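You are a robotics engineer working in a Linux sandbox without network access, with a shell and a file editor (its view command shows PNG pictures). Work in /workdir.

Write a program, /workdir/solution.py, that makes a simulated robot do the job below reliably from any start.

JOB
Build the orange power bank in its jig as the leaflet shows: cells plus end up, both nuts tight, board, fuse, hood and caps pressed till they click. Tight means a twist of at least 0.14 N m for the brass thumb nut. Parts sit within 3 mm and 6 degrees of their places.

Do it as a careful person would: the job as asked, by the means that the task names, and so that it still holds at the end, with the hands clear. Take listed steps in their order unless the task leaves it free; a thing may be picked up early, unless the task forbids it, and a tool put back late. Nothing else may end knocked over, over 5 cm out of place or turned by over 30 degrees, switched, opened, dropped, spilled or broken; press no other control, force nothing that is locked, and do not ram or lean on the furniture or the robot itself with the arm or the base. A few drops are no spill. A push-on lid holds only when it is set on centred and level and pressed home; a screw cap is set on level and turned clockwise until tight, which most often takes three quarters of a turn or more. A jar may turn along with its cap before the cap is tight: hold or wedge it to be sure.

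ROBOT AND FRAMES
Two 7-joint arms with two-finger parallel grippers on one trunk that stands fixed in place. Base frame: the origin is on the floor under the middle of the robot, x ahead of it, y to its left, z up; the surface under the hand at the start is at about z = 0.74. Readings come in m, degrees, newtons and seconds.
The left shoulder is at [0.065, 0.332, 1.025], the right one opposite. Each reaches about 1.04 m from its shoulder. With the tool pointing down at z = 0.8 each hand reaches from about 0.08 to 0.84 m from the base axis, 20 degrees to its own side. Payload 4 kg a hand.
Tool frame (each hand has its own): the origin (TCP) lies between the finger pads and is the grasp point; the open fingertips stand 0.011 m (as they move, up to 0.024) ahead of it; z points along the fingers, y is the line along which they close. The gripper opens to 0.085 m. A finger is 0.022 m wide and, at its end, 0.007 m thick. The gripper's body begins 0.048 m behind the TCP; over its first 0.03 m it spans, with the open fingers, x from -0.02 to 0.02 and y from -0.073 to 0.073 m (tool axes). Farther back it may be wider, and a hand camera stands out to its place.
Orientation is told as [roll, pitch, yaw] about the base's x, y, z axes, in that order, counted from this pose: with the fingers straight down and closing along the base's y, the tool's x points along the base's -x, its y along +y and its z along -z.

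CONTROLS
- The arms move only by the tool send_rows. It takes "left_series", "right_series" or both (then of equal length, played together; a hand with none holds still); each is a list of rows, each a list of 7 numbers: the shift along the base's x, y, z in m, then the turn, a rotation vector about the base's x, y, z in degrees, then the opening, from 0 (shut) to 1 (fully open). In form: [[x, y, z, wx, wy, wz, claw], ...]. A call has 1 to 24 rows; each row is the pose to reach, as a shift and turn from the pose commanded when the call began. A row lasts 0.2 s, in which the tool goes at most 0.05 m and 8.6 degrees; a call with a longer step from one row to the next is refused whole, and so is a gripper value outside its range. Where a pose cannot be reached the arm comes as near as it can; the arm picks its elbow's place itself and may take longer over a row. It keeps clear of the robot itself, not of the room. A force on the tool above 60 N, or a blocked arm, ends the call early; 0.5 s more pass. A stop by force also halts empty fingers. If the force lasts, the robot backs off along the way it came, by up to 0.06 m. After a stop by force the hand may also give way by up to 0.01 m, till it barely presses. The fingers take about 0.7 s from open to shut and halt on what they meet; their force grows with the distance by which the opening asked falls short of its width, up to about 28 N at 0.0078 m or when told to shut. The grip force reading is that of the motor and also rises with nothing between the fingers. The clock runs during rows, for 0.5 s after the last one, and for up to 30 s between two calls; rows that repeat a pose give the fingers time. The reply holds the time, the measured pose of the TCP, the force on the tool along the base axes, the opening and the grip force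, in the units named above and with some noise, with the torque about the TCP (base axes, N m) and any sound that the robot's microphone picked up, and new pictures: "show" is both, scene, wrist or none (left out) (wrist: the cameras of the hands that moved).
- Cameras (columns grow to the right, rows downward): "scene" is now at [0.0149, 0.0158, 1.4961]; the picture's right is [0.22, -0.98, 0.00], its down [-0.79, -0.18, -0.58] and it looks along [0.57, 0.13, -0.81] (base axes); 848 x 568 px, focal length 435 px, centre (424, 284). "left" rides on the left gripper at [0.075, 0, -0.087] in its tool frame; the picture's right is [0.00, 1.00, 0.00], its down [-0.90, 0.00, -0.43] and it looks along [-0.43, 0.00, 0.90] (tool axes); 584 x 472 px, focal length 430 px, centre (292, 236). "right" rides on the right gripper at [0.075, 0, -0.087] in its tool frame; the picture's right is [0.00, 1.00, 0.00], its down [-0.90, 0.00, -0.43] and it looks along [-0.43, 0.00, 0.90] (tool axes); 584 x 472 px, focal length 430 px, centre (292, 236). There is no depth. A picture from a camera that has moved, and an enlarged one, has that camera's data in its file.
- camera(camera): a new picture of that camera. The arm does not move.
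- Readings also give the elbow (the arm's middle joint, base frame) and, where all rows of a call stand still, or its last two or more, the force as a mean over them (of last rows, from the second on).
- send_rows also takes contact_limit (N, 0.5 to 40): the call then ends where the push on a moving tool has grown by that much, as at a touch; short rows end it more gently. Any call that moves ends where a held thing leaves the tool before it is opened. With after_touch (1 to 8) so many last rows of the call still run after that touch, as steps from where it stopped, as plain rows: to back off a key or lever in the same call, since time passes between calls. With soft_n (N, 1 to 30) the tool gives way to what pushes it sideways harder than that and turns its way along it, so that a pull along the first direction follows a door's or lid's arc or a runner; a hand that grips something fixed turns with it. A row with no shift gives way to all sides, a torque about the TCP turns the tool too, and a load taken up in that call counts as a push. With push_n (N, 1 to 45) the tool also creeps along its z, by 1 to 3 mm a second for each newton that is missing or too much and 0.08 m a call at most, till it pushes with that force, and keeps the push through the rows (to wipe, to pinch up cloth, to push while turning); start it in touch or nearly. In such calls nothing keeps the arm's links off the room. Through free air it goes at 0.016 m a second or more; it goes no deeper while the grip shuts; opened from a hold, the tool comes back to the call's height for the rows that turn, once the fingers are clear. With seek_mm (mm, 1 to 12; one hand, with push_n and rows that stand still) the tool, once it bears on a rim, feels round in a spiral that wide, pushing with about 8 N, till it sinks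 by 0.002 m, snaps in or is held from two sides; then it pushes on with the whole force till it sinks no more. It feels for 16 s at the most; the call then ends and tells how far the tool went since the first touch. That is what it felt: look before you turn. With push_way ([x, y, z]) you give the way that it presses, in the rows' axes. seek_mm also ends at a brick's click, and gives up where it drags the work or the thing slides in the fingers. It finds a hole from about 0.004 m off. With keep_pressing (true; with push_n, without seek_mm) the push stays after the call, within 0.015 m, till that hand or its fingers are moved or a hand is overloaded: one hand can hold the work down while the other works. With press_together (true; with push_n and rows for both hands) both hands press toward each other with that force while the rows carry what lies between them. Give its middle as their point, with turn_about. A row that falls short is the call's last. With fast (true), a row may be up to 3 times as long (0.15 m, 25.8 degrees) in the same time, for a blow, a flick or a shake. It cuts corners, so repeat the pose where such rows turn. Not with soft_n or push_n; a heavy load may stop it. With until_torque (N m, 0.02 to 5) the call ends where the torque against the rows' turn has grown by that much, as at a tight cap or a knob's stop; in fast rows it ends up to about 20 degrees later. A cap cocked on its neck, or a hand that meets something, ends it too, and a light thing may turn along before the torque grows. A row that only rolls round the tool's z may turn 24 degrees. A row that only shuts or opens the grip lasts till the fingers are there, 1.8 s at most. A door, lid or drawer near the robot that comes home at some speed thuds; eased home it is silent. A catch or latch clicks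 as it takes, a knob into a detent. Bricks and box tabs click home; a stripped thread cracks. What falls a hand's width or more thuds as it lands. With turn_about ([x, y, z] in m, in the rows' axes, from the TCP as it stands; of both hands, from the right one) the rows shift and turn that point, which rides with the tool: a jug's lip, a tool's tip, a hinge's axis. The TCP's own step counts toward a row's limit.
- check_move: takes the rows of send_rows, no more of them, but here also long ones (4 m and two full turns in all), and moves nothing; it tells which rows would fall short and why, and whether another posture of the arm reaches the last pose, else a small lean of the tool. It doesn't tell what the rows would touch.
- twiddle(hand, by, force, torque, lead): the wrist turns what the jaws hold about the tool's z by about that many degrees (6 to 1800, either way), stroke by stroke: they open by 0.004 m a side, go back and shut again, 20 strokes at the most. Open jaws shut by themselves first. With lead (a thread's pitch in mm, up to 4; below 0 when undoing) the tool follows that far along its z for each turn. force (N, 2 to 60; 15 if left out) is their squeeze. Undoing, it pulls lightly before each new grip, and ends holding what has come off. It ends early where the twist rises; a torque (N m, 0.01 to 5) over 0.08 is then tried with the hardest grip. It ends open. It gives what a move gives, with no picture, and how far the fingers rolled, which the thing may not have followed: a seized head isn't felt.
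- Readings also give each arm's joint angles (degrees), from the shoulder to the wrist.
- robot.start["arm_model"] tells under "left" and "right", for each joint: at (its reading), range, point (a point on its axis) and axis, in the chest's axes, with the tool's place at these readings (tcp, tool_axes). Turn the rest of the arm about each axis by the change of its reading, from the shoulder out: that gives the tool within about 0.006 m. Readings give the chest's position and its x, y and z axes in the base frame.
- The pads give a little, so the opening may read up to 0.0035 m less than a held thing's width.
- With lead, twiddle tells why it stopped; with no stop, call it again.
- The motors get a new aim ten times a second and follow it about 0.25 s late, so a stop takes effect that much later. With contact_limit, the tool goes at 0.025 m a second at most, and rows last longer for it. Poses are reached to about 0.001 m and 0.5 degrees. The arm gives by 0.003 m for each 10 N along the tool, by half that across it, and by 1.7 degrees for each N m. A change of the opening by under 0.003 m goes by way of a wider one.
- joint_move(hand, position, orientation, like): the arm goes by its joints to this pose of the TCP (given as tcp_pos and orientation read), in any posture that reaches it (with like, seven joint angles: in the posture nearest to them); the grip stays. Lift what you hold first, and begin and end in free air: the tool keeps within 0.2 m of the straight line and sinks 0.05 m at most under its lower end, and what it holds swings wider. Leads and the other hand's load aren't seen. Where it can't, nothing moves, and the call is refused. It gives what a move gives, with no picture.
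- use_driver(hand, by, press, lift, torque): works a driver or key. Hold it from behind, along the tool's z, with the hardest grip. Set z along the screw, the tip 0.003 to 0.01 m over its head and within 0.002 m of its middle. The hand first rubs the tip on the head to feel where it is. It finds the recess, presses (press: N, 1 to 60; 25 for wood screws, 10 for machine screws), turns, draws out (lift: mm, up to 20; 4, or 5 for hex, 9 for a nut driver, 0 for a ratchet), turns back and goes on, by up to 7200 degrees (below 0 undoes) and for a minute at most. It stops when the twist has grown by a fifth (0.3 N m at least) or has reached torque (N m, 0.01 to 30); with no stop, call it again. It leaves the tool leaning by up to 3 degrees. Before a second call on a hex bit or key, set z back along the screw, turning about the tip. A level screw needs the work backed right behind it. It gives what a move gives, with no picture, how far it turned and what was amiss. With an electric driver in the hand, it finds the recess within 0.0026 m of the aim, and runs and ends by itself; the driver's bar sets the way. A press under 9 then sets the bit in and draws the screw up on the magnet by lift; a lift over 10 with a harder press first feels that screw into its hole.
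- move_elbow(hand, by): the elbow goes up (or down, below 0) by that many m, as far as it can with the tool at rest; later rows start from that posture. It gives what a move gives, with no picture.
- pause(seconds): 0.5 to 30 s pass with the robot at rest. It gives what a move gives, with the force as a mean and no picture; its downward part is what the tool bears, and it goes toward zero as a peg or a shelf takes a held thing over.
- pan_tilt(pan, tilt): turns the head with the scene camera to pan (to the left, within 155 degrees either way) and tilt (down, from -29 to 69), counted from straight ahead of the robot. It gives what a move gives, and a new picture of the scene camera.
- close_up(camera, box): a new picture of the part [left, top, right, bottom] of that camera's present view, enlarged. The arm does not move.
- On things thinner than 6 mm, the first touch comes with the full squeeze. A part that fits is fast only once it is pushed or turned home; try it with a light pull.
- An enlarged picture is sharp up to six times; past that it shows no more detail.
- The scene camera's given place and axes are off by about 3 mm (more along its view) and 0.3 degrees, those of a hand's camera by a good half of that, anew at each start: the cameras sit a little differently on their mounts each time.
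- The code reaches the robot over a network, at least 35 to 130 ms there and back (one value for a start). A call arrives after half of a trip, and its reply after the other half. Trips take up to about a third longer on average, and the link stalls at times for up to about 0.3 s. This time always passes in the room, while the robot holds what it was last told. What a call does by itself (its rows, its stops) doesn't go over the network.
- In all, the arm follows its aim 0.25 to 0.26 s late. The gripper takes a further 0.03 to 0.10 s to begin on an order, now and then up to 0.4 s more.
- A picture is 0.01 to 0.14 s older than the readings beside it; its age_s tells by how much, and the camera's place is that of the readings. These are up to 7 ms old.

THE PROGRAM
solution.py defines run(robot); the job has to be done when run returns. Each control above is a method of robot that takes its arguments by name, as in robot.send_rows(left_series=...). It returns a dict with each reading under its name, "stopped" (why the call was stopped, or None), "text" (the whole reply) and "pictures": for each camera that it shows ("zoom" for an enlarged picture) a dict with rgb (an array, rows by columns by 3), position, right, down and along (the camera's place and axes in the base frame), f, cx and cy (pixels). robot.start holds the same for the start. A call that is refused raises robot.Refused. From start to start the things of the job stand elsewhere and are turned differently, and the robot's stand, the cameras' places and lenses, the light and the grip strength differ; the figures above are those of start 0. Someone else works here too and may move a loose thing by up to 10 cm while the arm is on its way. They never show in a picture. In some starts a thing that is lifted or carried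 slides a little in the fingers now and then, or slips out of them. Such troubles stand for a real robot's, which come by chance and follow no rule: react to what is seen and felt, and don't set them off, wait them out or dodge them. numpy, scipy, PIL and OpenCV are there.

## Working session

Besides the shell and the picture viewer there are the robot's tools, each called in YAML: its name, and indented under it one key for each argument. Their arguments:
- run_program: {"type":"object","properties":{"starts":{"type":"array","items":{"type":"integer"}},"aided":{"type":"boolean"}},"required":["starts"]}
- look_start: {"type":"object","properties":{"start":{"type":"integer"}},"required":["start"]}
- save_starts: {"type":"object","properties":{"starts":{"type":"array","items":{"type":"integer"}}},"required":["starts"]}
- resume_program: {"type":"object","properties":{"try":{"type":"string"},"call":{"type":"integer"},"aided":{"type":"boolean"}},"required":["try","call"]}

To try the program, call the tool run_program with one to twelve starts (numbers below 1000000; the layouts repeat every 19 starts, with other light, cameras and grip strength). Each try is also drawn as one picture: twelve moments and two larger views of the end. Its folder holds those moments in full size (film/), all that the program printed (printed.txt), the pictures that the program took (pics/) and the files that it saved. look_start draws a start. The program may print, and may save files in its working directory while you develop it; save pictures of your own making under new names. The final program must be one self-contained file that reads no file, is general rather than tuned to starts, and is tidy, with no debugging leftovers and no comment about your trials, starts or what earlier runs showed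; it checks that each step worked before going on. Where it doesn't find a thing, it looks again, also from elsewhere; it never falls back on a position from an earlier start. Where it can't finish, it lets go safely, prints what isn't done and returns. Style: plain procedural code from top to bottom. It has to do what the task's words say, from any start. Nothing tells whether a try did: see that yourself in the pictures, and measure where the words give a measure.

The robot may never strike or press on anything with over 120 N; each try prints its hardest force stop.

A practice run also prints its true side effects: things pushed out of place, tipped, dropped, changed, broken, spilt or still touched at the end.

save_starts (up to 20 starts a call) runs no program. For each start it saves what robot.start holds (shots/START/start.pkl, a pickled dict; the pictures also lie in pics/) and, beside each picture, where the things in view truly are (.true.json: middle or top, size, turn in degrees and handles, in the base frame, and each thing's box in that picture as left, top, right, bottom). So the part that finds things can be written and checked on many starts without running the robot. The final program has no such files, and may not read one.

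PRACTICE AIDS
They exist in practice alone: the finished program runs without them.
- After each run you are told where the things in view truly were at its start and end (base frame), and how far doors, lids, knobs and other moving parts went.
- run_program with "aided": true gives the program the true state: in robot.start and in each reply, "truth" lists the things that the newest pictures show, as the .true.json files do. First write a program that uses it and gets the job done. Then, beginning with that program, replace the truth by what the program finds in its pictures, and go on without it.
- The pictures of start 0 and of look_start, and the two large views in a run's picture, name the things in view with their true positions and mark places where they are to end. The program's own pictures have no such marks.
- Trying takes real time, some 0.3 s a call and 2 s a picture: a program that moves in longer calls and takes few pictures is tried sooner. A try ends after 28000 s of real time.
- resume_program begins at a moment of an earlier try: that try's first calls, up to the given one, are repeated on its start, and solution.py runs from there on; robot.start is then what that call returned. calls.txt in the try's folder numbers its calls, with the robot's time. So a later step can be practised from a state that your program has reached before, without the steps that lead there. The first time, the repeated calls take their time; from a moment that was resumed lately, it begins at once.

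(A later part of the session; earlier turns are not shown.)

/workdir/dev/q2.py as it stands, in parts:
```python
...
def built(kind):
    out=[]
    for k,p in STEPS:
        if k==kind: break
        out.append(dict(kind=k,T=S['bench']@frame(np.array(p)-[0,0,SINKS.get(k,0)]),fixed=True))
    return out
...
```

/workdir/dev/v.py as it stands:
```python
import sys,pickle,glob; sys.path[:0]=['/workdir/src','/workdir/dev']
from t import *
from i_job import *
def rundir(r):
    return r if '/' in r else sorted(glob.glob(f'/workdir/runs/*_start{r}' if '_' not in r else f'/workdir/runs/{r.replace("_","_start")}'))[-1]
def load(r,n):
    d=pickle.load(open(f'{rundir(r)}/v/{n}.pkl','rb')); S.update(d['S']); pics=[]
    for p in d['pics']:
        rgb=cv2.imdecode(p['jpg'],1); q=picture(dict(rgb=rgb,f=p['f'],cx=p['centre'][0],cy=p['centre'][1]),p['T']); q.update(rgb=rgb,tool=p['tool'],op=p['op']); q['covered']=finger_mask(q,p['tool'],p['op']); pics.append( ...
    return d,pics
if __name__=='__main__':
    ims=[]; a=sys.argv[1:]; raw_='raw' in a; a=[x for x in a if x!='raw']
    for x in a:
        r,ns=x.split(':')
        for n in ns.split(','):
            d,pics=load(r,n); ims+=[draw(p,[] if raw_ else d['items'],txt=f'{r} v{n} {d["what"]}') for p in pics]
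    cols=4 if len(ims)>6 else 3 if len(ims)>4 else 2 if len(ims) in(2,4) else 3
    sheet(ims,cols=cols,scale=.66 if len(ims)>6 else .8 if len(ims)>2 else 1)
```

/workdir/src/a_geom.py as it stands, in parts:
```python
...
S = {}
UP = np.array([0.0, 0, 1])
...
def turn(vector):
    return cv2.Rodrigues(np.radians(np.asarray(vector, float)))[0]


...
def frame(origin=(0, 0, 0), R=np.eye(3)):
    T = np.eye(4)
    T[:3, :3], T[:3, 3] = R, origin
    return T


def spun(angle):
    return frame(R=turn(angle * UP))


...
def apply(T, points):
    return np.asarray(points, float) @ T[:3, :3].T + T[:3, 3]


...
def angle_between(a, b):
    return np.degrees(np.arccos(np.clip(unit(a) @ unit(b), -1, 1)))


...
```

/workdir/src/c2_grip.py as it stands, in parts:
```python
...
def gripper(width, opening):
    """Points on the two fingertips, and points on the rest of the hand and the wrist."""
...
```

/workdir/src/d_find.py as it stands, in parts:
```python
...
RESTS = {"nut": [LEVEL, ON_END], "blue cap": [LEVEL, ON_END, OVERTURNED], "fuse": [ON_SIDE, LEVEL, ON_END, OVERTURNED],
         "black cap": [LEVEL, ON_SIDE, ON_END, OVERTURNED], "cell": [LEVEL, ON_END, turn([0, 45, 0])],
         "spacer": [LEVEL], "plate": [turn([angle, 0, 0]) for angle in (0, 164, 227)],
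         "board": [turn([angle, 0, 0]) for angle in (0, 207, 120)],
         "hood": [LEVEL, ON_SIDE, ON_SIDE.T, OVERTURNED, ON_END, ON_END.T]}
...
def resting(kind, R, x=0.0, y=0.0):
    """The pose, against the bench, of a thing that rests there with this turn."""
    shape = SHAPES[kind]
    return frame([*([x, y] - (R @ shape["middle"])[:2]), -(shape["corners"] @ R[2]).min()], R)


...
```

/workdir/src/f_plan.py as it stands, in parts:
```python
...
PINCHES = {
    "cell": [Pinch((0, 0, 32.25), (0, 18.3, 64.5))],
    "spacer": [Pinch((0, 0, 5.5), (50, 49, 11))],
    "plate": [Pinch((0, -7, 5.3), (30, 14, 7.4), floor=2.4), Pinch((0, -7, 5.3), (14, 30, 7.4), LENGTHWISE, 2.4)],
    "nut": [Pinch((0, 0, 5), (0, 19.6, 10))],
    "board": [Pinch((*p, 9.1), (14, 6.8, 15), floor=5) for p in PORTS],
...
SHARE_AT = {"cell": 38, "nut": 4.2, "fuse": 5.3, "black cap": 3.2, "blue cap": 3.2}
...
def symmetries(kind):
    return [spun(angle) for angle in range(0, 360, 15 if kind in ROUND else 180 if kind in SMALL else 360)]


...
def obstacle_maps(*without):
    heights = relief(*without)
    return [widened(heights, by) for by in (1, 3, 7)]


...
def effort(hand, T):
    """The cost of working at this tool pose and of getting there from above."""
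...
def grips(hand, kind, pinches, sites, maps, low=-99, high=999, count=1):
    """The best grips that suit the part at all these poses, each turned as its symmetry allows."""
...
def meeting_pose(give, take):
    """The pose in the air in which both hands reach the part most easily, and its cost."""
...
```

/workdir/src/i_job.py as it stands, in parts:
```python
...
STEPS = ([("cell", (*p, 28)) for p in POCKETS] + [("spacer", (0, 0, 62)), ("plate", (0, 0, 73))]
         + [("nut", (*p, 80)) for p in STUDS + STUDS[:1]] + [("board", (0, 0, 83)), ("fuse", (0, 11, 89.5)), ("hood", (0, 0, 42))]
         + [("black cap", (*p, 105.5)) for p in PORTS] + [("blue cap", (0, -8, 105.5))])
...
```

```bash
cd /workdir; cat src/g_survey.py src/z_dev.py
```

```text
from f_plan import *  #dev
# ---------------------------------------------------------------- getting to know the bench

SEARCH_AREA = frame([565, 205, 740], turn(-90 * UP))
# A large part that scores less than this is looked at from all sides.
SURE = {"cell": 0.42, "spacer": 0.5, "plate": 0.58, "board": 0.58, "hood": 0.7}


def jig_candidates(pan):
    """Where the head's camera sees something like the jig, the likeliest first."""
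    shot = note(S["robot"].pan_tilt(pan=pan, tilt=54))["pictures"]["scene"]
    centre = np.array([shot["cx"], shot["cy"]])
    half = 0.44 * shot["f"] * centre / centre[0]
    shot = S["robot"].close_up(camera="scene", box=[*(centre - half).tolist(), *(centre + half).tolist()])["pictures"]["zoom"]
    axes = Rotation.from_matrix(np.c_[shot["right"], shot["down"], shot["along"]]).as_matrix()
    pics = [picture(shot, frame(1000 * np.array(shot["position"]), axes))]
    S.update(bench=SEARCH_AREA, things=[], ground=bench_colour(pics))
    fits = [settle("jig", [T], pics, 12, (20, 20, 2, 1, 1, 20)) for T in spots("jig", LEVEL, pics, 4, relief(room=False))]
    return [frame([*T[:2, 3], SEARCH_AREA[2, 3]]) @ spun(heading(T[:, 0]) % 180 - 180)
            for T, score in sorted(fits, key=lambda r: -r[1]) if score > 0.15]


def calibrate_hand(hand, doubt):
    """Looks at the empty jig from four sides. Returns its pose, or None if it isn't the jig."""
    S["mount"][hand], pics = MOUNT, []
    for x, twist in ((-60, 180), (60, 180), (0, 110), (0, 280)):
        pics.append(look_at(hand, apply(S["bench"], [x / 6, 0, 48]), 210, 160, pics[-2:], twist=twist))
    fix, jig, share = calibrate(pics, S["bench"], doubt)
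    dev_print("cal", hand, f"{share:.2f}", jig[:3, 3], S["cal"][:6])  #dev
    S["mount"][hand] = MOUNT @ fix
    return jig if share > 0.55 else None


def find_jig():
    for pan in (15, 0, 30):
        for T in jig_candidates(pan)[:2]:
            S.update(bench=T, things=[dict(kind="jig", T=T, fixed=True)])
            jig = calibrate_hand("left", 8)
            if jig is not None:
                S.update(bench=jig, things=[dict(kind="jig", T=jig, fixed=True)])
                if calibrate_hand("right", 0) is not None:
                    return
        park("right")
        park("left")
    raise Mishap("the jig was not found")


def sweep():
    """Looks over the whole bench, each time with the camera turned another way."""
    twist, shift = ((180, 0), (100, 40), (260, -40))[S["sweeps"] % 3]
    S["sweeps"] += 1
    columns = (-240, -60, 120, 300)
    places = [(x + shift, y, 0) for y, way in ((-180, 1), (-30, -1), (125, 1)) for x in columns[::way]]
    pics = [look_at("left", apply(S["bench"], place), 330, twist=twist) for place in places]
    S["ground"] = bench_colour(pics)
    take_stock(pics)
    dev_stock(pics)  #dev


def look_around(X):
    x, y, _ = apply(inv(S["bench"]), X)
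    X, pics = apply(S["bench"], [np.clip(x, -260, 320), np.clip(y, -220, 150), 0]), []
    for _ in range(3):
        pics.append(look_at("left", X, 320, earlier=pics))
    take_stock(pics)
    dev_stock(pics)  #dev


def colour_centre(thing, X, pics):
    """Where the lines of sight cross that go through the patches of the thing's colour nearest to X."""
    A, b = 0.001 * np.eye(3), 0.001 * X
    for pic in pics:
        mask = coloured(pic, thing["kind"], thing["T"]) & ~pic["covered"]
        _, _, stats, centres = cv2.connectedComponentsWithStats(np.uint8(mask))
        areas = stats[1:, cv2.CC_STAT_AREA] * (norm(X - pic["T"][:3, 3]) / pic["f"]) ** 2
        centres = centres[1:][areas > max(50, SHAPES[thing["kind"]]["size"] ** 2 / 30)]
        if len(centres):
            uv = centres[norm(centres - project(pic, X)).argmin()]
            ray = pic["T"][:3, :3] @ unit(np.r_[uv - pic["centre"], pic["f"]])
            across = np.eye(3) - np.outer(ray, ray)
            A, b = A + across, b + across @ pic["T"][:3, 3]
    return np.linalg.solve(A, b)


def look_all_round(thing, T, pics):
    """Finds the pose of a large part that has tumbled or been moved. Returns it with its score and the pictures."""
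    kind, X = thing["kind"], middle_of(thing)
    X, pics = X + np.clip(colour_centre(thing, X, pics) - X, -60, 60) * (1, 1, 0), []
    for azimuth in (0, 90, 180, 270):
        side = turn((heading(T[:, 0]) + azimuth) * UP) @ turn([0, 38, 0]) @ UP
        pics.append(look_at("left", X, 290, SHAPES[kind]["size"] + 70, pics, thing, facing=side))
    guesses = variants(kind, T) + all_ways(kind, colour_centre(thing, X, pics))
    return *settle(kind, guesses, pics, 8 if kind == "cell" else 14, [20] * 6), pics


def plus_end_on_top(thing):
    """A cell's pose, turned end for end if its plus pole is at the other end."""
    T, heights = thing["T"], relief(thing)
    if tilt(T) < 20 and all(shows_plus(T, pic) for pic in thing["pics"]):
        return T
    ends = sorted([T, T @ frame([0, 0, 64.5], OVERTURNED)], key=tilt)
    for P, reverse in (ends, ends[::-1]):
        X = apply(P, [0, 0, 64.5])
        pic = look_at("left", X, 220, 45, thing=thing, facing=P[:3, 2])
        dev_show("pole", "cell", P, [pic], shows_plus(P, pic))  #dev
        if angle_between(pic["T"][:3, 3] - X, P[:3, 2]) < 66 and not sight_blocked(heights, X, pic["T"][:3, 3]):
            return P if shows_plus(P, pic) else reverse
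    return T


def inspect(thing):
    """Measures a thing's pose from close by. Forgets the thing if it isn't there."""
    kind, X, pics = thing["kind"], middle_of(thing), []
    size = SHAPES[kind]["size"]
    for _ in range(3 if kind == "black cap" else 2):
        pics.append(look_at("left", X, 230 + size / 4, size + 40, pics, thing))
    guesses = variants(kind, thing["T"])
    if kind in SMALL and 2 < norm(shift := colour_centre(thing, X, pics) - X) < 20:
        guesses += variants(kind, shifted(thing["T"], shift))
    spread = (8, 8, 8, 3, 3, 20) if kind in ("cell", "nut") else (8, 8, 8, 20, 20, 20) if kind in SMALL else (10, 10, 5, 6, 6, 20)
    T, score = settle(kind, guesses, pics, 4 if kind in SMALL + ROUND else 8, spread)
    dev_show("inspect", kind, T, pics, f"{score:.2f}")  #dev
    if score < SURE.get(kind, 0) or kind in ("hood", "plate", "board") and tilt(T) > 25:
        T, score, pics = look_all_round(thing, T, pics)
        dev_show("allround", kind, T, pics, f"{score:.2f}")  #dev
    others = [middle_of(other) for other in S["things"] if other["kind"] == kind and other is not thing]
    if score < (0.36 if kind == "nut" else 0.27) or any(norm(apply(T, SHAPES[kind]["middle"]) - Y) < 9 for Y in others):
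        forget(thing)
        S["mistaken"].append((kind, thing["T"][:3, 3]))
        S["places to check"].append(X)
        return False
    thing.update(T=levelled(kind, T, pics), pics=pics)
    if kind == "cell":
        thing["T"] = plus_end_on_top(thing)
    return True


def lies_on(other, thing):
    corners, p = SHAPES[thing["kind"]]["corners"], apply(inv(thing["T"]), middle_of(other))
    inside = (p > corners.min(0) - (2, 2, 0)).all() and (p < corners.max(0) + (2, 2, 20)).all()
    return inside and middle_of(other)[2] > apply(thing["T"], [*p[:2], 2])[2] and other is not thing


def locate(kind):
    """A loose part of this kind, measured from close by. One that lies on the jig comes first."""
    sweeps = S["sweeps"]
    for _ in range(8):
        while S["places to check"]:
            look_around(S["places to check"].pop())
        if not loose(kind) and S["sweeps"] < sweeps + 2:
            sweep()
        parts = sorted(loose(kind), key=lambda t: (not lies_on(t, S["things"][0]), t.get("tries", 0), -t["score"]))
        if parts and inspect(parts[0]):
            return parts[0]
    raise Mishap(f"no {kind} was found")



# ================================================================ development helpers
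import os, pickle, time, sys
cv2.setNumThreads(1)
np.set_printoptions(precision=1, suppress=True, linewidth=200)
DEV = dict(n=0, calls=0, log=None)
RESUME = None
STOP_AFTER = None
MAX_TIME = 2600
MAX_TROUBLES = 9


class Enough(Exception):
    pass


class Counting:
    def __init__(self, robot): self._r = robot
    def __getattr__(self, name):
        a = getattr(self._r, name)
        if name in ("start", "Refused"): return a
        def call(**kw):
            r = a(**kw); DEV["calls"] += 1; return r
        return call


def dev_start(robot):
    DEV.update(t0=time.time(), log=open("log.txt", "w"))
    os.makedirs("v", exist_ok=True)
    g = globals(); p = print
    def both(*a):
        p(f"[{S['reply']['time_s']:.0f}s]", *a); dev_print("!!", *a); DEV["troubles"] = DEV.get("troubles", 0) + 1
    g["print"] = both
    return Counting(robot)


def dev_print(*a):
    DEV["log"].write(f"{S['reply']['time_s']:.0f} #{DEV['calls']} " + " ".join(str(x) for x in a) + "\n"); DEV["log"].flush()


def dev_note(reply):
    extra = [l for l in reply["text"].split("\n") if not l.startswith(("time_s", "left_", "right_", "chest", "head pan")) and "joints allow" not in l and "changed by as much" not in l and "torque grew" not in l]
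    extra = [l for l in extra if not l.startswith(("stops so far", "hardest press")) and l.strip()]
    if extra: dev_print("  >", " | ".join(extra)[:300])
    if "bench" in S and S["mount"]:
        room = wall_gap(1000 * np.array(reply["left_elbow"]))
        if room < DEV.get("elbow", 130) - 5: DEV["elbow"] = room; dev_print(f"  elbow room {room:.0f}", reply["left_joint angles"])
    if reply["time_s"] > DEV.setdefault("start", reply["time_s"]) + MAX_TIME or DEV.get("troubles", 0) > MAX_TROUBLES:
        raise Enough


def dev_pic(hand, shot, pic):
    pic["jpg"] = cv2.imencode(".png", shot["rgb"])[1]; pic["tool"] = tcp(hand); pic["op"] = opening(hand)


def dev_pack(pics):
    return [{k: v for k, v in p.items() if k not in ("log", "masks", "covered")} for p in pics]


def dev_state():
    st = {k: v for k, v in S.items() if k not in ("robot", "reply", "dbg")}
    st["things"] = [{k: v for k, v in t.items() if k != "pics"} for t in S["things"]]
    st["reply"] = {k: v for k, v in S["reply"].items() if k != "pictures"}
    return st


def dev_show(what, kind, T, pics, text):
    DEV["n"] += 1
    L = on_bench(T)
    dev_print(f"  {what} v{DEV['n']}", kind, text, apply(L, SHAPES[kind]["middle"]), f"yaw {heading(L[:, 0]):.1f} tilt {tilt(L):.1f}")
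    pickle.dump(dict(what=what, items=[(kind, T)], pics=dev_pack(pics), S=dev_state()), open(f"v/{DEV['n']}.pkl", "wb"))


def dev_stock(pics):
    DEV["n"] += 1
    dev_print(f"stock v{DEV['n']}", "; ".join(f"{t['kind']} {apply(inv(S['bench']), middle_of(t)).round().astype(int)} {t['score']:.2f}" for t in loose() if t["kind"] != "cell"), "missing", {k: missing(k) for k in SHAPES if missing(k)})
    pickle.dump(dict(what="stock", items=[(t["kind"], t["T"]) for t in S["things"]], pics=dev_pack(pics), S=dev_state()), open(f"v/{DEV['n']}.pkl", "wb"))
    S["dbg"] = []


def dev_checkpoint(steps):
    dev_print("==== step", len(STEPS) - len(steps), steps[0][0], f"cpu {time.process_time():.0f}")
    pickle.dump((dev_state(), len(steps) - len(STEPS)), open(f"v/cp{DEV['calls']}.pkl", "wb"))
    if STOP_AFTER is not None and len(STEPS) - len(steps) > STOP_AFTER:
        raise Enough


def dev_resume(steps):
    if RESUME:
        st, n = pickle.load(open(RESUME, "rb")); st.pop("reply"); S.update(st); del steps[:-n if n <= 0 else 18 - n]
        S["robot"].start["pictures"] = {h: S["robot"].camera(camera=h)["pictures"][h] for h in OTHER}
        DEV["calls"] = int(RESUME.split("cp")[-1][:-4]) + 2
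    return bool(RESUME)


def dev_end():
    dev_print(f"end real {time.time() - DEV['t0']:.0f} cpu {time.process_time():.0f}")


real_run = run


def run(robot):
    if DRILL:
        STEPS[:] = [(k, dict(STEPS)[k]) for k in DRILL]; globals()["fit_part"] = drill_part
    try:
        real_run(robot)
    except Enough:
        print("Cut short."); dev_end()


DROPS = None


def dev_drop(kind, seat):
    """Scripted drop while carrying, to practise the recovery."""
    rng = DEV.setdefault("rng", np.random.default_rng(int(abs(S["bench"][0, 3]) * 1000)))
    key = (kind, tuple(seat[:3, 3].round()))
    if not DROPS or key in DEV.setdefault("dropped", set()): return
    DEV["dropped"].add(key)
    if rng.random() > DROPS.get(kind, 0): return
    A = aloft("left", tcp("left"), rng.uniform(20, 70))
    way = (seat - A)[:3, 3] * (1, 1, 0)
    B = shifted(A, way * rng.uniform(0, 0.8))
    if DRILL:
        B = aloft("left", frame(B[:3, 3], turn(rng.uniform(-35, 35, 3) * (1, 1, 0)) @ B[:3, :3]), 15)
        if strain("left", B) == np.inf: B = frame(B[:3, 3], A[:3, :3])
    move("left", A, B)
    held = S["held"].pop("left")
    move("left", shifted(B, 25 * unit(way)), grip=held["width"] + 8, step=9)
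    S["places to check"].append(tcp("left")[:3, 3])
    DEV["troubles"] = DEV.get("troubles", 0) - 1
    raise Mishap(f"SCRIPTED drop of the {kind}")


DRILL = None


def drill_part(kind, place):
    seat = S["bench"] @ frame(place)
    fetch(kind, seat)
    dev_drop(kind, seat)
    show_to_right_hand()
    put_down("left")
    S["things"][-1]["fixed"] = True
    dev_print("!! recovered", kind)
```

```bash
cd /workdir; cat src/d_find.py; cat dev/q2.py dev/q3.py dev/ed.py dev/lg.sh; ls dev runs | head -120
```

```text
from c3_map import *  #dev
# ---------------------------------------------------------------- finding things

# Ranges of lightness and saturation (logarithms against the bench top) and of hue.
COLOURS = {
    "jig": [(-3, -0.55), (0, 0.17), (0, 360)], "hood": [(-1.2, 0.4), (0.45, 2), (75, 97)],
    "cell": [(-1.6, 0.3), (0.2, 2), (175, 218)], "rack": [(-1, -0.3), (0.035, 0.2), (240, 320)],
    "bar": [(-0.6, -0.12), (0.035, 0.16), (250, 320)], "pad": [(-1, 0), (0.5, 2), (15, 55)],
    "plate": [(-1.5, -0.3), (0.4, 2), (15, 48)], "board": [(-1.3, 0.1), (0.2, 2), (240, 288)],
    "spacer": [(0.07, 1), (0, 0.11), (0, 360)], "nut": [(-1.2, 0.7), (0.15, 1.1), (96, 135)],
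    "fuse": [(-1, 0.5), (0.35, 2), (99, 130)], "blue cap": [(-1.1, 0.3), (0.22, 2), (238, 280)],
    "black cap": [(-3, -0.85), (0, 0.17), (0, 360)], "bare metal": [(-0.6, -0.08), (0.035, 0.13), (60, 100)]}
COUNT = {"cell": 8, "nut": 2, "black cap": 2}
FIXTURES = ("jig", "rack", "bar", "pad")
SMALL = ("fuse", "nut", "blue cap", "black cap")
ROUND = ("cell", "nut", "blue cap")
MISTAKEN_FOR = {"jig": ("rack", "bar", "black cap"), "rack": ("bar", "black cap"), "bar": ("black cap",),
                "pad": ("plate",), "hood": ("pad", "plate", "fuse", "nut", "black cap"),
                "cell": ("cell", "nut", "black cap"), "plate": ("fuse", "nut", "black cap"),
                "board": ("blue cap", "black cap")}
# The ways in which a part may come to rest, the usual ones first.
RESTS = {"nut": [LEVEL, ON_END], "blue cap": [LEVEL, ON_END, OVERTURNED], "fuse": [ON_SIDE, LEVEL, ON_END, OVERTURNED],
         "black cap": [LEVEL, ON_SIDE, ON_END, OVERTURNED], "cell": [LEVEL, ON_END, turn([0, 45, 0])],
         "spacer": [LEVEL], "plate": [turn([angle, 0, 0]) for angle in (0, 164, 227)],
         "board": [turn([angle, 0, 0]) for angle in (0, 207, 120)],
         "hood": [LEVEL, ON_SIDE, ON_SIDE.T, OVERTURNED, ON_END, ON_END.T]}
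USUAL_TILT = {"fuse": (60, 120), "black cap": (0, 120), "hood": (0, 180), "plate": (0, 180)}
STILL = [0.01] * 6
PITCH = 1.5
BENCH = np.stack(np.meshgrid(np.arange(-335, 405, PITCH), np.arange(-315, 235, PITCH)), -1)


def bench_colour(pics):
    pixels = np.vstack([pic["log"][::4, ::4][~pic["covered"][::4, ::4]] for pic in pics])
    low, high = np.percentile(pixels.mean(1), [45, 95])
    return np.median(pixels[(pixels.mean(1) >= low) & (pixels.mean(1) <= high)], 0)


def coloured(pic, kind, T):
    """The pixels that have the colour of this kind of thing in this pose."""
    colour = "bare metal" if kind == "plate" and tilt(T) > 90 else kind
    if "masks" not in pic:
        log = pic["log"] - S["ground"]
        pixels = log[::4, ::4][~pic["covered"][::4, ::4]]
        bare = (np.ptp(pixels, axis=1) < 0.08) & (np.abs(pixels.mean(1)) < 0.3)
        log -= np.median(pixels[bare], 0) if bare.mean() > 0.1 else 0
        red, green = log[..., 0] - log[..., 1], log[..., 1] - log[..., 2]
        tint = np.dstack([log.mean(2), np.hypot(red, green), (np.degrees(np.arctan2(green, red)) + 30) % 360])
        masks = {name: cv2.inRange(tint, *map(tuple, np.transpose(ranges).tolist())) > 0 for name, ranges in COLOURS.items()}
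        masks["nut"] |= tint[..., 0] > 0.33
        pic["masks"] = sum(np.uint16(mask) << i for i, mask in enumerate(masks.values()))
    return pic["masks"] & (1 << list(COLOURS).index(colour)) > 0


def stencil(shape, T):
    """The view from above: the body counts for, its holes and its surroundings against."""
    half = int(shape["size"] / 2 / PITCH) + 6
    body, holes = np.zeros((2, 2 * half + 1, 2 * half + 1), np.uint8)
    cv2.fillConvexPoly(body, cv2.convexHull(np.int32(np.round(apply(T, shape["hulls"][0])[:, :2] / PITCH + half))), 1)
    marks = shape["marks"] if tilt(T) < 1 and shape is not SHAPES["jig"] else ()
    for outline in (mark[0] for mark in marks if len(mark) == 3):
        ring = outline.mean(0) + 0.8 * (outline - outline.mean(0))
        cv2.fillConvexPoly(holes, np.int32(np.round(ring @ T[:2, :2].T / PITCH + T[:2, 3] / PITCH + half)), 1)
    around = cv2.dilate(body, np.ones((9, 9))) > cv2.dilate(body, np.ones((3, 3)))
    against = around + 3.0 * holes
    return np.float32((body > holes) / (body > holes).sum() - against / against.sum())


def resting(kind, R, x=0.0, y=0.0):
    """The pose, against the bench, of a thing that rests there with this turn."""
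    shape = SHAPES[kind]
    return frame([*([x, y] - (R @ shape["middle"])[:2]), -(shape["corners"] @ R[2]).min()], R)


def spots(kind, rest, pics, count, heights, wary=True):
    """The likeliest poses of this kind of thing on these heights, judged by its colour and outline as seen from above.
    A wary search leaves out all things that have patches of that colour, a bold one only the rack with its holes."""
    shape, small = SHAPES[kind], kind in SMALL
    ground = height_at(heights, BENCH)
    points = apply(S["bench"], np.dstack([BENCH, ground + apply(resting(kind, rest), shape["hulls"][0])[:, 2].max()]))
    total, most, seen = np.zeros((3, *ground.shape), np.float32)
    for pic in pics:
        blind = pic["covered"].copy()
        for thing in S["things"]:
            alike = kind in MISTAKEN_FOR.get(thing["kind"], ())
            if alike and (wary or thing["kind"] == "rack") or thing["kind"] in SMALL:
                blind |= silhouette(pic, SHAPES[thing["kind"]], thing["T"], 2)
        uv = project(pic, points)
        shown = in_view(pic, uv) & (sample(np.float32(blind), uv) == 0)
        layer = sample(np.float32(coloured(pic, kind, rest)), uv) * shown
        if small:
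            _, label, stats, _ = cv2.connectedComponentsWithStats(np.uint8(layer > 0.5))
            layer[stats[label, cv2.CC_STAT_AREA] * PITCH ** 2 > 1300] = 0
        total, most, seen = total + layer, np.maximum(most, layer), seen + shown
    plan = total / np.maximum(seen, 1)
    plan = (plan + most) / 2 if small else plan
    yaws = [0] if kind in ROUND and rest is LEVEL else np.arange(0, 180, 30 if small else 7.5)
    poses = [resting(kind, turn(yaw * UP) @ rest) for yaw in yaws]
    scores = np.array([cv2.filter2D(plan, -1, stencil(shape, T)) for T in poses])
    best, found = scores.max(0), []
    floor = max(0.17, 0.35 * best.max())
    while len(found) < count and best.max() > floor:
        at = np.unravel_index(best.argmax(), best.shape)
        found.append(S["bench"] @ shifted(poses[scores[:, at[0], at[1]].argmax()], [*BENCH[at], ground[at]]))
        best[norm(BENCH - BENCH[at]) < min(shape["size"] / 3, 40) + 6 * small - 9 * (kind == "cell")] = 0
    return found


def match(kind, T, pics):
    """How well the colours in the pictures bear out this pose, from 0 to 1."""
    shape, shared, joint = SHAPES[kind], 0, 30
    for pic in pics:
        mask, body, rim = coloured(pic, kind, T), silhouette(pic, shape, T), silhouette(pic, shape, T, 4)
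        shared += (mask & body & ~pic["covered"]).sum()
        joint += ((mask & rim | body) & ~pic["covered"]).sum()
    return shared / joint


def rise(kind, T):
    return apply(on_bench(T), SHAPES[kind]["corners"])[:, 2].min()


def lifted(kind, T):
    """The pose, raised if it reaches into the bench."""
    return shifted(T, -min(rise(kind, T), 0) * UP)


def all_ways(kind, X, rests=None):
    """The poses in which a part whose middle is at X may have come to rest."""
    turns = []
    for rest in RESTS[kind][:rests]:
        span = 360 if abs(rest[2, 2]) < 0.99 else 1 if kind in ROUND else 180 if kind in SMALL else 360
        turns += [turn(yaw * UP) @ rest for yaw in range(0, span, 30 if kind in SMALL else 15)]
    return [lifted(kind, frame(X - R @ SHAPES[kind]["middle"], R)) for R in turns]


def variants(kind, T, rests=None):
    """The poses that a thing may have which, seen from afar, seems to have this one."""
    middle = apply(T, SHAPES[kind]["middle"])
    if kind in SMALL:
        return all_ways(kind, middle, rests)
    alike = kind in FIXTURES or kind == "cell" and tilt(T) < 20
    return [T] if alike else [T, frame(middle) @ spun(180) @ shifted(T, -middle)]


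def levelled(kind, T, pics):
    """Sets a thing down on the bench, or at least level, unless the pictures speak against that."""
    shape = SHAPES[kind]
    axis, middle = np.abs(T[2, :3]).argmax(), apply(T, shape["middle"])
    lean = np.degrees(np.cross(T[:3, axis] * np.sign(T[2, axis]), UP))
    flat = frame(middle, turn(lean)) @ shifted(T, -middle)
    share, height = fit(shape, T, pics, [0.7], STILL)[1], rise(kind, flat)
    options = [(shifted(flat, -height * UP), 0.2)] * int(height < (1.5 if kind == "cell" else 3.5)) + [(flat, 2)]
    for guess, leeway in options if norm(lean) < (16 if kind in SMALL + ROUND else 9) else ():
        P = fit(shape, guess, pics, (1.5, 1, 0.7), (2, 2, leeway, 0.01, 0.01, 10))[0]
        if fit(shape, P, pics, [0.7], STILL)[1] > 0.8 * share:
            return lifted(kind, P)
    return T if kind in SMALL else lifted(kind, T)


def shows_plus(T, pic):
    """Tells whether the end that is on top in this pose of a cell bears the plus pole's button."""
    rings = apply(T, [np.c_[disc(diameter), np.full(24, 64.5)] for diameter in np.arange(4, 11.5, 0.5)])
    return np.median(np.ptp(sample(pic["log"], project(pic, rings)).mean(2), axis=0)) > 0.09


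def likelihood(kind, T):
    """Speaks against a pose that is unusual or reaches into the bench."""
    least, most = USUAL_TILT.get(kind, (0, 40))
    sunk = np.clip(-rise(kind, T) - 1, 0, 2.5) if kind in SMALL else 0
    return (1 if least <= tilt(T) <= most else 0.86) * (1 - 0.1 * sunk)


def settle(kind, guesses, pics, reach, spread):
    """Fits all guesses roughly and the better ones closely; returns the best pose and its score."""
    shape, results = SHAPES[kind], []
    rough = [(*fit(shape, T, pics, (reach, reach * 0.6, reach * 0.35), spread), T) for T in guesses]
    reaches = [r for r in (5, 3, 2, 1.5, 1, 0.7) if r < max(reach * 0.4, 1.1)]
    for T, _, guess in sorted(rough, key=lambda r: -r[1])[:6]:
        T, share = fit(shape, T, pics, reaches, spread, guess)
        results.append((T, share * match(kind, T, pics) ** (1 if kind in SMALL else 0.5) * likelihood(kind, T)))
    return max(results, key=lambda r: r[1])


def best_views(kind, T, pics, heights, count=4):
    """The pictures that show this place best. Seen from straight above, brass only glares."""
    X, rated = apply(T, SHAPES[kind]["middle"]), []
    for pic in pics:
        uv, eye = project(pic, X), pic["T"][:3, 3]
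        if in_view(pic, uv, 12 if kind in SMALL else -20):
            column, row = np.clip(np.int32(uv), 0, np.array(pic["covered"].shape[::-1]) - 1)
            hindered = pic["covered"][row, column] or sight_blocked(heights, X, eye)
            glares = kind == "nut" and angle_between(eye - X, UP) < 14
            if not (hindered and kind in SMALL):
                rated.append((norm(uv - pic["centre"]) / pic["f"] + hindered + 2 * glares, pic))
    rated.sort(key=lambda r: r[0])
    return [pic for i, (cost, pic) in enumerate(rated[:count]) if cost < 2 or i == 0]


def missing(kind):
    return COUNT.get(kind, 1) - sum(thing["kind"] == kind for thing in S["things"])


def forget(thing):
    S["things"] = [other for other in S["things"] if other is not thing]


def loose(kind=None):
    return [thing for thing in S["things"] if not thing["fixed"] and kind in (None, thing["kind"])]


def candidates(kind, rest, pics, ground, spread, wary=True):
    """The things of this kind that the pictures may show, resting like this on the ground's heights."""
    found, heights = [], relief(room=False)
    for seed in spots(kind, rest, pics, missing(kind) + 3, ground, wary) if missing(kind) else ():
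        views = best_views(kind, seed, pics, heights, 3 if kind in SMALL else 4)
        guesses = variants(kind, seed, 2 if kind in ("fuse", "black cap") else 1)
        T, score = settle(kind, guesses, views, 4 if kind in SMALL + ROUND else 12, spread)
        doubts = sum(kind == other and norm(T[:3, 3] - X) < 12 for other, X in S["mistaken"])
        found.append(dict(kind=kind, T=T, score=score * 0.6 ** doubts * (0.7 if len(views) < 2 else 1), fixed=kind in FIXTURES))
        S.setdefault("dbg", []).append((kind, T, score, match(kind, T, views)))  #dev
    return found


def admit(found, least):
    for new in sorted(found, key=lambda thing: -thing["score"]):
        taken = [norm(middle_of(new) - middle_of(t)) < 12 for t in S["things"] if t["kind"] in SMALL + ROUND]
        if new["score"] > least and missing(new["kind"]) and not any(taken):
            S["things"].append(new)


def take_stock(pics):
    """Drops the known things that have gone, and adds the missing ones that the pictures show:
    first the large ones as they usually stand, then those that have tumbled, then the small ones."""
    for thing in loose():
        views = best_views(thing["kind"], thing["T"], pics, relief(thing, room=False))
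        if len(views) > 1 and max(match(thing["kind"], thing["T"], [pic]) for pic in views) < 0.2:
            forget(thing)
    bare, standing = np.zeros(MAP.shape[:2]), (20, 20, 1, 1, 1, 20)
    for kind in ("hood", "cell", "rack", "bar", "pad", "plate", "board", "spacer"):
        admit(candidates(kind, LEVEL, pics, bare, standing if kind in FIXTURES + ("hood", "cell") else (20, 20, 5, 6, 6, 20)), 0.2)
    for kind in filter(missing, ("hood", "cell", "plate", "board", "spacer")):
        grounds = bare, widened(relief(room=False), int(SHAPES[kind]["size"] / 8))
        admit([new for rest in RESTS[kind] for ground in grounds for new in candidates(kind, rest, pics, ground, [15] * 6)], 0.15)
    heights = relief(room=False)
    for wary, least in ((True, 0.3), (False, 0.33), (True, 0.12)):
        admit([new for kind in SMALL for new in candidates(kind, RESTS[kind][0], pics, heights, standing, wary)], least)


def calibrate(pics, jig, doubt):
    """Finds how a hand's camera sits on its mount, and the jig's pose, from the cell pockets."""
    pockets = make_shape([(rect(1, 1), 0, 1, None)], SHAPES["jig"]["marks"])
    starts = [shifted(jig, doubt * np.array([x, y, 0])) for x in (-1, 0, 1) for y in (-1, 0, 1)]
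    jig = max((fit(pockets, T, pics, (6, 4, 3), (20, 20, 1, 0.01, 0.01, 5)) for T in starts), key=lambda r: r[1])[0]
    jig = frame([*jig[:2, 3], starts[0][2, 3]]) @ spun(heading(jig[:, 0]))
    spread = np.array([2, 2, 2, 0.2, 0.2, 0.2, 5, 5, 0.5, 1e-3, 1e-3, 2, 0.2])

    def nudge(x):
        return frame(x[:3], turn(x[3:6]))

    def misfit(x):
        errors = []
        for pic, e in found:
            uv = project({**pic, "T": pic["T"] @ nudge(x)}, apply(jig @ nudge(x[6:]), pockets["point"][e["index"]]))
            error = ((uv - e["uv"]) * e["normal"]).sum(1) / e["scale"] + x[12]
            errors.append(error / np.hypot(1, 3 * error / reach) * np.sqrt(e["weight"] / e["length"]))
        return np.concatenate([*errors, x / spread])

    x = np.zeros(13)
    for reach in (4, 3, 2, 1.5, 1, 0.7):
        found = [(pic, e) for pic in pics
                 if (e := find_edges(pockets, jig @ nudge(x[6:]), {**pic, "T": pic["T"] @ nudge(x)}, reach))]
        x = least_squares(misfit, x, x_scale=spread).x
    S["cal"] = x  #dev
    pics = [{**pic, "T": pic["T"] @ nudge(x)} for pic in pics]
    return nudge(x), jig @ nudge(x[6:]), fit(pockets, jig @ nudge(x[6:]), pics, [1], STILL)[1]

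from v import *
d,_=load('034_50',2); S['things']=[t for t in S['things'] if t['fixed']]; S['failed grips']=[]
S['reply']['right_joint angles']=[-20,0,0,115,0,65,0]
print(S['bench'][:3,3])
def built(kind):
    out=[]
    for k,p in STEPS:
        if k==kind: break
        out.append(dict(kind=k,T=S['bench']@frame(np.array(p)-[0,0,SINKS.get(k,0)]),fixed=True))
    return out
base=S['things']
if __name__=='__main__':
  for kind in sys.argv[1:]:
    seat=S['bench']@frame(dict(STEPS)[kind])
    for ri,rest in enumerate(RESTS[kind]):
        if rest is LEVEL or np.allclose(rest,LEVEL): continue
        out=[]; t0=time.time()
        for yaw in range(0,360,45):
            t=dict(kind=kind,T=S['bench']@resting(kind,turn(yaw*UP)@rest,130,-130),fixed=False); S['things']=base+built(kind)+[t]
            maps=obstacle_maps(t); p=plan_handover(t,seat,maps)
            if p: out.append(f"{p['cost']:.1f}(w{p['give']['width']:.0f},{p['take']['width']:.0f})")
            else: out.append('--')
        print(kind,ri,' '.join(out),f'{time.time()-t0:.0f}s',flush=True)
from q2 import *
for kind,ri in (("black cap",1),("black cap",2),("nut",1),("blue cap",1),("fuse",0)):
    seat=S['bench']@frame(dict(STEPS)[kind]); rest=RESTS[kind][ri]
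    t=dict(kind=kind,T=S['bench']@resting(kind,turn(45*UP)@rest,130,-130),fixed=False); S['things']=base+built(kind)+[t]
    maps=obstacle_maps(t)
    for sh in (SHARE_AT[kind],SHARE_AT[kind]+.6,SHARE_AT[kind]+1.2):
        gives = grips("right", kind, PINCHES[kind], [t["T"]], maps, high=sh, count=6)
        takes = grips("left", kind, PINCHES[kind], [seat], maps, low=sh + 1.2, count=3)
        print(kind,ri,sh,[(round(float(g['cost']),1),g['width']) for g in gives[:3]],[(round(float(g['cost']),1),g['width']) for g in takes])
def sub(f,a,b,n=1):
    f='/workdir/src/'+f; s=open(f).read(); assert s.count(a)>=1,(f,a); assert n==0 or s.count(a)==n,(f,a,s.count(a)); open(f,'w').write(s.replace(a,b))
def between(f,a,b,new):
    f='/workdir/src/'+f; s=open(f).read(); i=s.index(a); j=s.index(b,i+1) if b else len(s); open(f,'w').write(s[:i]+new+s[j:])
#!/bin/bash
# lg.sh START [from step] [to step]: the log of the newest run
d=$(ls -d /workdir/runs/*_start$1 | tail -1); awk -v s="${2:-0}" -v e="${3:-99}" 'BEGIN{on=(s==0)} /==== step/{on=($5>=s && $5<=e)} on' $d/log.txt | grep -av "  > hardest press\|  stroke .* None$" | sed 's/ | hardest press[^|]*//; s/; the commanded pose is now the measured one//' | cut -c1-${W:-170}
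dev:
__pycache__
b2.py
base.py
cal0.npy
data
ed.py
g.py
k1.py
kin.py
l1.py
lg.sh
m1.py
m2.py
m3.py
m4.py
m5.py
m6.py
m7.py
meas.py
mot.py
p1.py
p2.py
p3.py
p4.py
p5.py
p6.py
par.sh
q1.py
q2.py
q3.py
sheet.py
survey.py
sv
sv.py
t.py
t1.py
t10.py
t2.py
t3.py
t4.py
t5.py
t6.py
t7.py
t8.py
t9.py
tri.py
v.py
vis.py
x1.py

runs:
002_start1
003_start0
004_start0
004_start1
004_start2
005_start0
006_start0
007_start0
008_start0
009_start0
010_start0
011_start0
012_start0
013_start0
014_start0
015_start0
016_start0
017_start0
018_start0
019_start0
020_start0
021_start0
022_start19
023_start19
023_start20
023_start21
023_start22
024_start23
024_start24
024_start25
024_start26
024_start27
024_start28
024_start29
024_start30
025_start31
025_start32
025_start33
025_start34
025_start35
025_start36
025_start37
026_start19
027_start38
028_start38
029_start38
030_start38
031_start38
032_start39
032_start40
032_start41
032_start42
032_start43
032_start44
032_start45
032_start46
032_start47
032_start48
033_start39
033_start40
033_start41
033_start43
033_start45
033_start47
034_start49
034_start50
034_start51
034_start52
```

```bash
cd /workdir/dev; nproc; python q3.py
```

```text
2
[539.69 155.01 739.76]
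black cap 1 3.2 [(2.7, 19), (3.7, 11.6)] [(1.9, 12), (2.7, 12), (2.7, 12)]
black cap 1 3.8000000000000003 [(2.4, 19), (3.7, 11.6)] [(2.2, 12), (3.0, 19), (3.6, 19)]
black cap 1 4.4 [(2.1, 19), (3.7, 11.6)] []
black cap 2 3.2 [(2.3, 12), (2.3, 12), (2.9, 12)] [(1.9, 12), (2.7, 12), (2.7, 12)]
black cap 2 3.8000000000000003 [(2.0, 12), (2.0, 12), (2.6, 12)] [(2.2, 12), (3.0, 19), (3.6, 19)]
black cap 2 4.4 [(1.7, 12), (1.7, 12), (2.3, 12)] []
nut 1 4.2 [(2.2, 19.6), (2.2, 19.6), (2.8, 19.6)] [(1.4, 19.6), (2.2, 19.6), (2.2, 19.6)]
nut 1 4.8 [(2.0, 19.6), (2.0, 19.6), (2.6, 19.6)] [(1.6, 19.6), (2.5, 19.6), (2.5, 19.6)]
nut 1 5.4 [(1.8, 19.6), (1.8, 19.6), (2.3, 19.6)] [(1.8, 19.6)]
blue cap 1 3.2 [(2.4, 14), (2.4, 14), (2.6, 7.2)] [(1.7, 14), (2.7, 14), (2.8, 14)]
blue cap 1 3.8000000000000003 [(2.0, 14), (2.0, 14), (2.6, 7.2)] [(2.2, 14)]
blue cap 1 4.4 [(1.8, 14), (1.8, 14), (2.6, 7.2)] []
fuse 0 5.3 [(3.0, 19)] [(1.7, 5.5), (2.5, 5.5), (2.5, 19)]
fuse 0 5.8999999999999995 [(2.8, 19)] [(1.9, 5.5), (2.7, 19), (3.3, 19)]
fuse 0 6.5 [(2.6, 19)] [(2.1, 5.5), (3.0, 19), (3.5, 19)]
```

```bash
cd /workdir/dev; cat > q4.py <<'E'
from q2 import *
kind,ri="black cap",1
seat=S['bench']@frame(dict(STEPS)[kind]); rest=RESTS[kind][ri]
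t=dict(kind=kind,T=S['bench']@resting(kind,turn(45*UP)@rest,130,-130),fixed=False); S['things']=base+built(kind)+[t]
maps=obstacle_maps(t); sh=SHARE_AT[kind]
gives = grips("right", kind, PINCHES[kind], [t["T"]], maps, high=sh, count=6)
takes = grips("left", kind, PINCHES[kind], [seat], maps, low=sh + 1.2, count=3)
for g in gives: print('give',g['cost'],g['width'],g['tool'][:3,2].round(2),g['tool'][:3,3])
for g in takes: print('take',g['cost'],g['width'],g['tool'][:3,2].round(2),g['tool'][:3,3])
for give,take,flip,spin in product(gives,takes,(0,180),symmetries(kind)):
    give={**give,'tool':give['tool']@spun(flip)}; take={**take,'tool':spin@take['tool']}
    a, b = ([apply(grip["tool"], points) for points in gripper(grip["width"], grip["width"] + 12)] for grip in (give, take))
    bodies = min(cdist(np.vstack(a), b[1]).min(), cdist(a[1], b[0]).min())
    print(flip, f"{angle_between(give['tool'][:3, 2], take['tool'][:3, 2]):.0f} bodies {bodies:.0f}", effort('right',t['T']@give['tool']), meeting_pose(give,take)[0])
E
python q4.py; python q2.py "black cap"
```

```text
[539.69 155.01 739.76]
give 2.6771328277461097 19 [-0. -1. -0.] [ 0.   21.56 -8.31]
give 3.673921531926853 11.6 [-0.   -0.98 -0.17] [ 0.   22.96 -9.31]
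take 1.9227230240580964 12 [ 0.  0. -1.] [ 0.  -0.  29.3]
take 2.657498992173566 12 [ 0.17 -0.   -0.98] [-1.07  0.   30.44]
take 2.74345025396009 12 [-0.17  0.   -0.98] [ 1.07 -0.   30.44]
0 90 bodies 10 0.24526712088284192 1.645695156111271
0 90 bodies 10 0.24526712088284192 1.680330726833203
180 90 bodies 10 inf 2.1478819678220975
180 90 bodies 10 inf 1.6826632400001327
0 90 bodies 10 0.24526712088284192 1.580845852621107
0 90 bodies 10 0.24526712088284192 1.6541204889217132
180 90 bodies 10 inf 2.306470933783876
180 90 bodies 10 inf 1.6640126444291892
0 90 bodies 10 0.24526712088284192 1.603739749025238
0 90 bodies 10 0.24526712088284192 1.6218432199085222
180 90 bodies 10 inf 2.1639210006681675
180 90 bodies 10 inf 1.657428773619638
0 80 bodies 8 0.7489174578988518 1.3029040884096843
0 80 bodies 8 0.7489174578988518 1.5913071064591549
180 80 bodies 7 inf 1.7407217225879505
180 80 bodies 7 inf 1.5101030643443663
0 80 bodies 7 0.7489174578988518 1.2915623320965504
0 80 bodies 7 0.7489174578988518 1.5948257719772871
180 80 bodies 7 inf 1.8412055024616205
180 80 bodies 7 inf 1.4974497889972291
0 80 bodies 7 0.7489174578988518 1.3367978047829667
0 80 bodies 7 0.7489174578988518 1.503654773820188
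180 80 bodies 7 inf 1.7029006112541674
180 80 bodies 7 inf 1.5455121891493093
[539.69 155.01 739.76]
black cap 1 -- -- -- -- -- -- -- -- 7s
black cap 2 5.7(w12,12) 5.9(w12,12) 5.9(w12,12) 6.4(w12,12) 6.0(w12,12) 5.9(w12,12) 5.7(w12,12) 5.7(w12,12) 16s
black cap 3 8.0(w12,12) 8.0(w12,12) 8.0(w12,12) 8.0(w12,12) 8.0(w12,12) 8.0(w12,12) 8.0(w12,12) 8.0(w12,12) 18s
```

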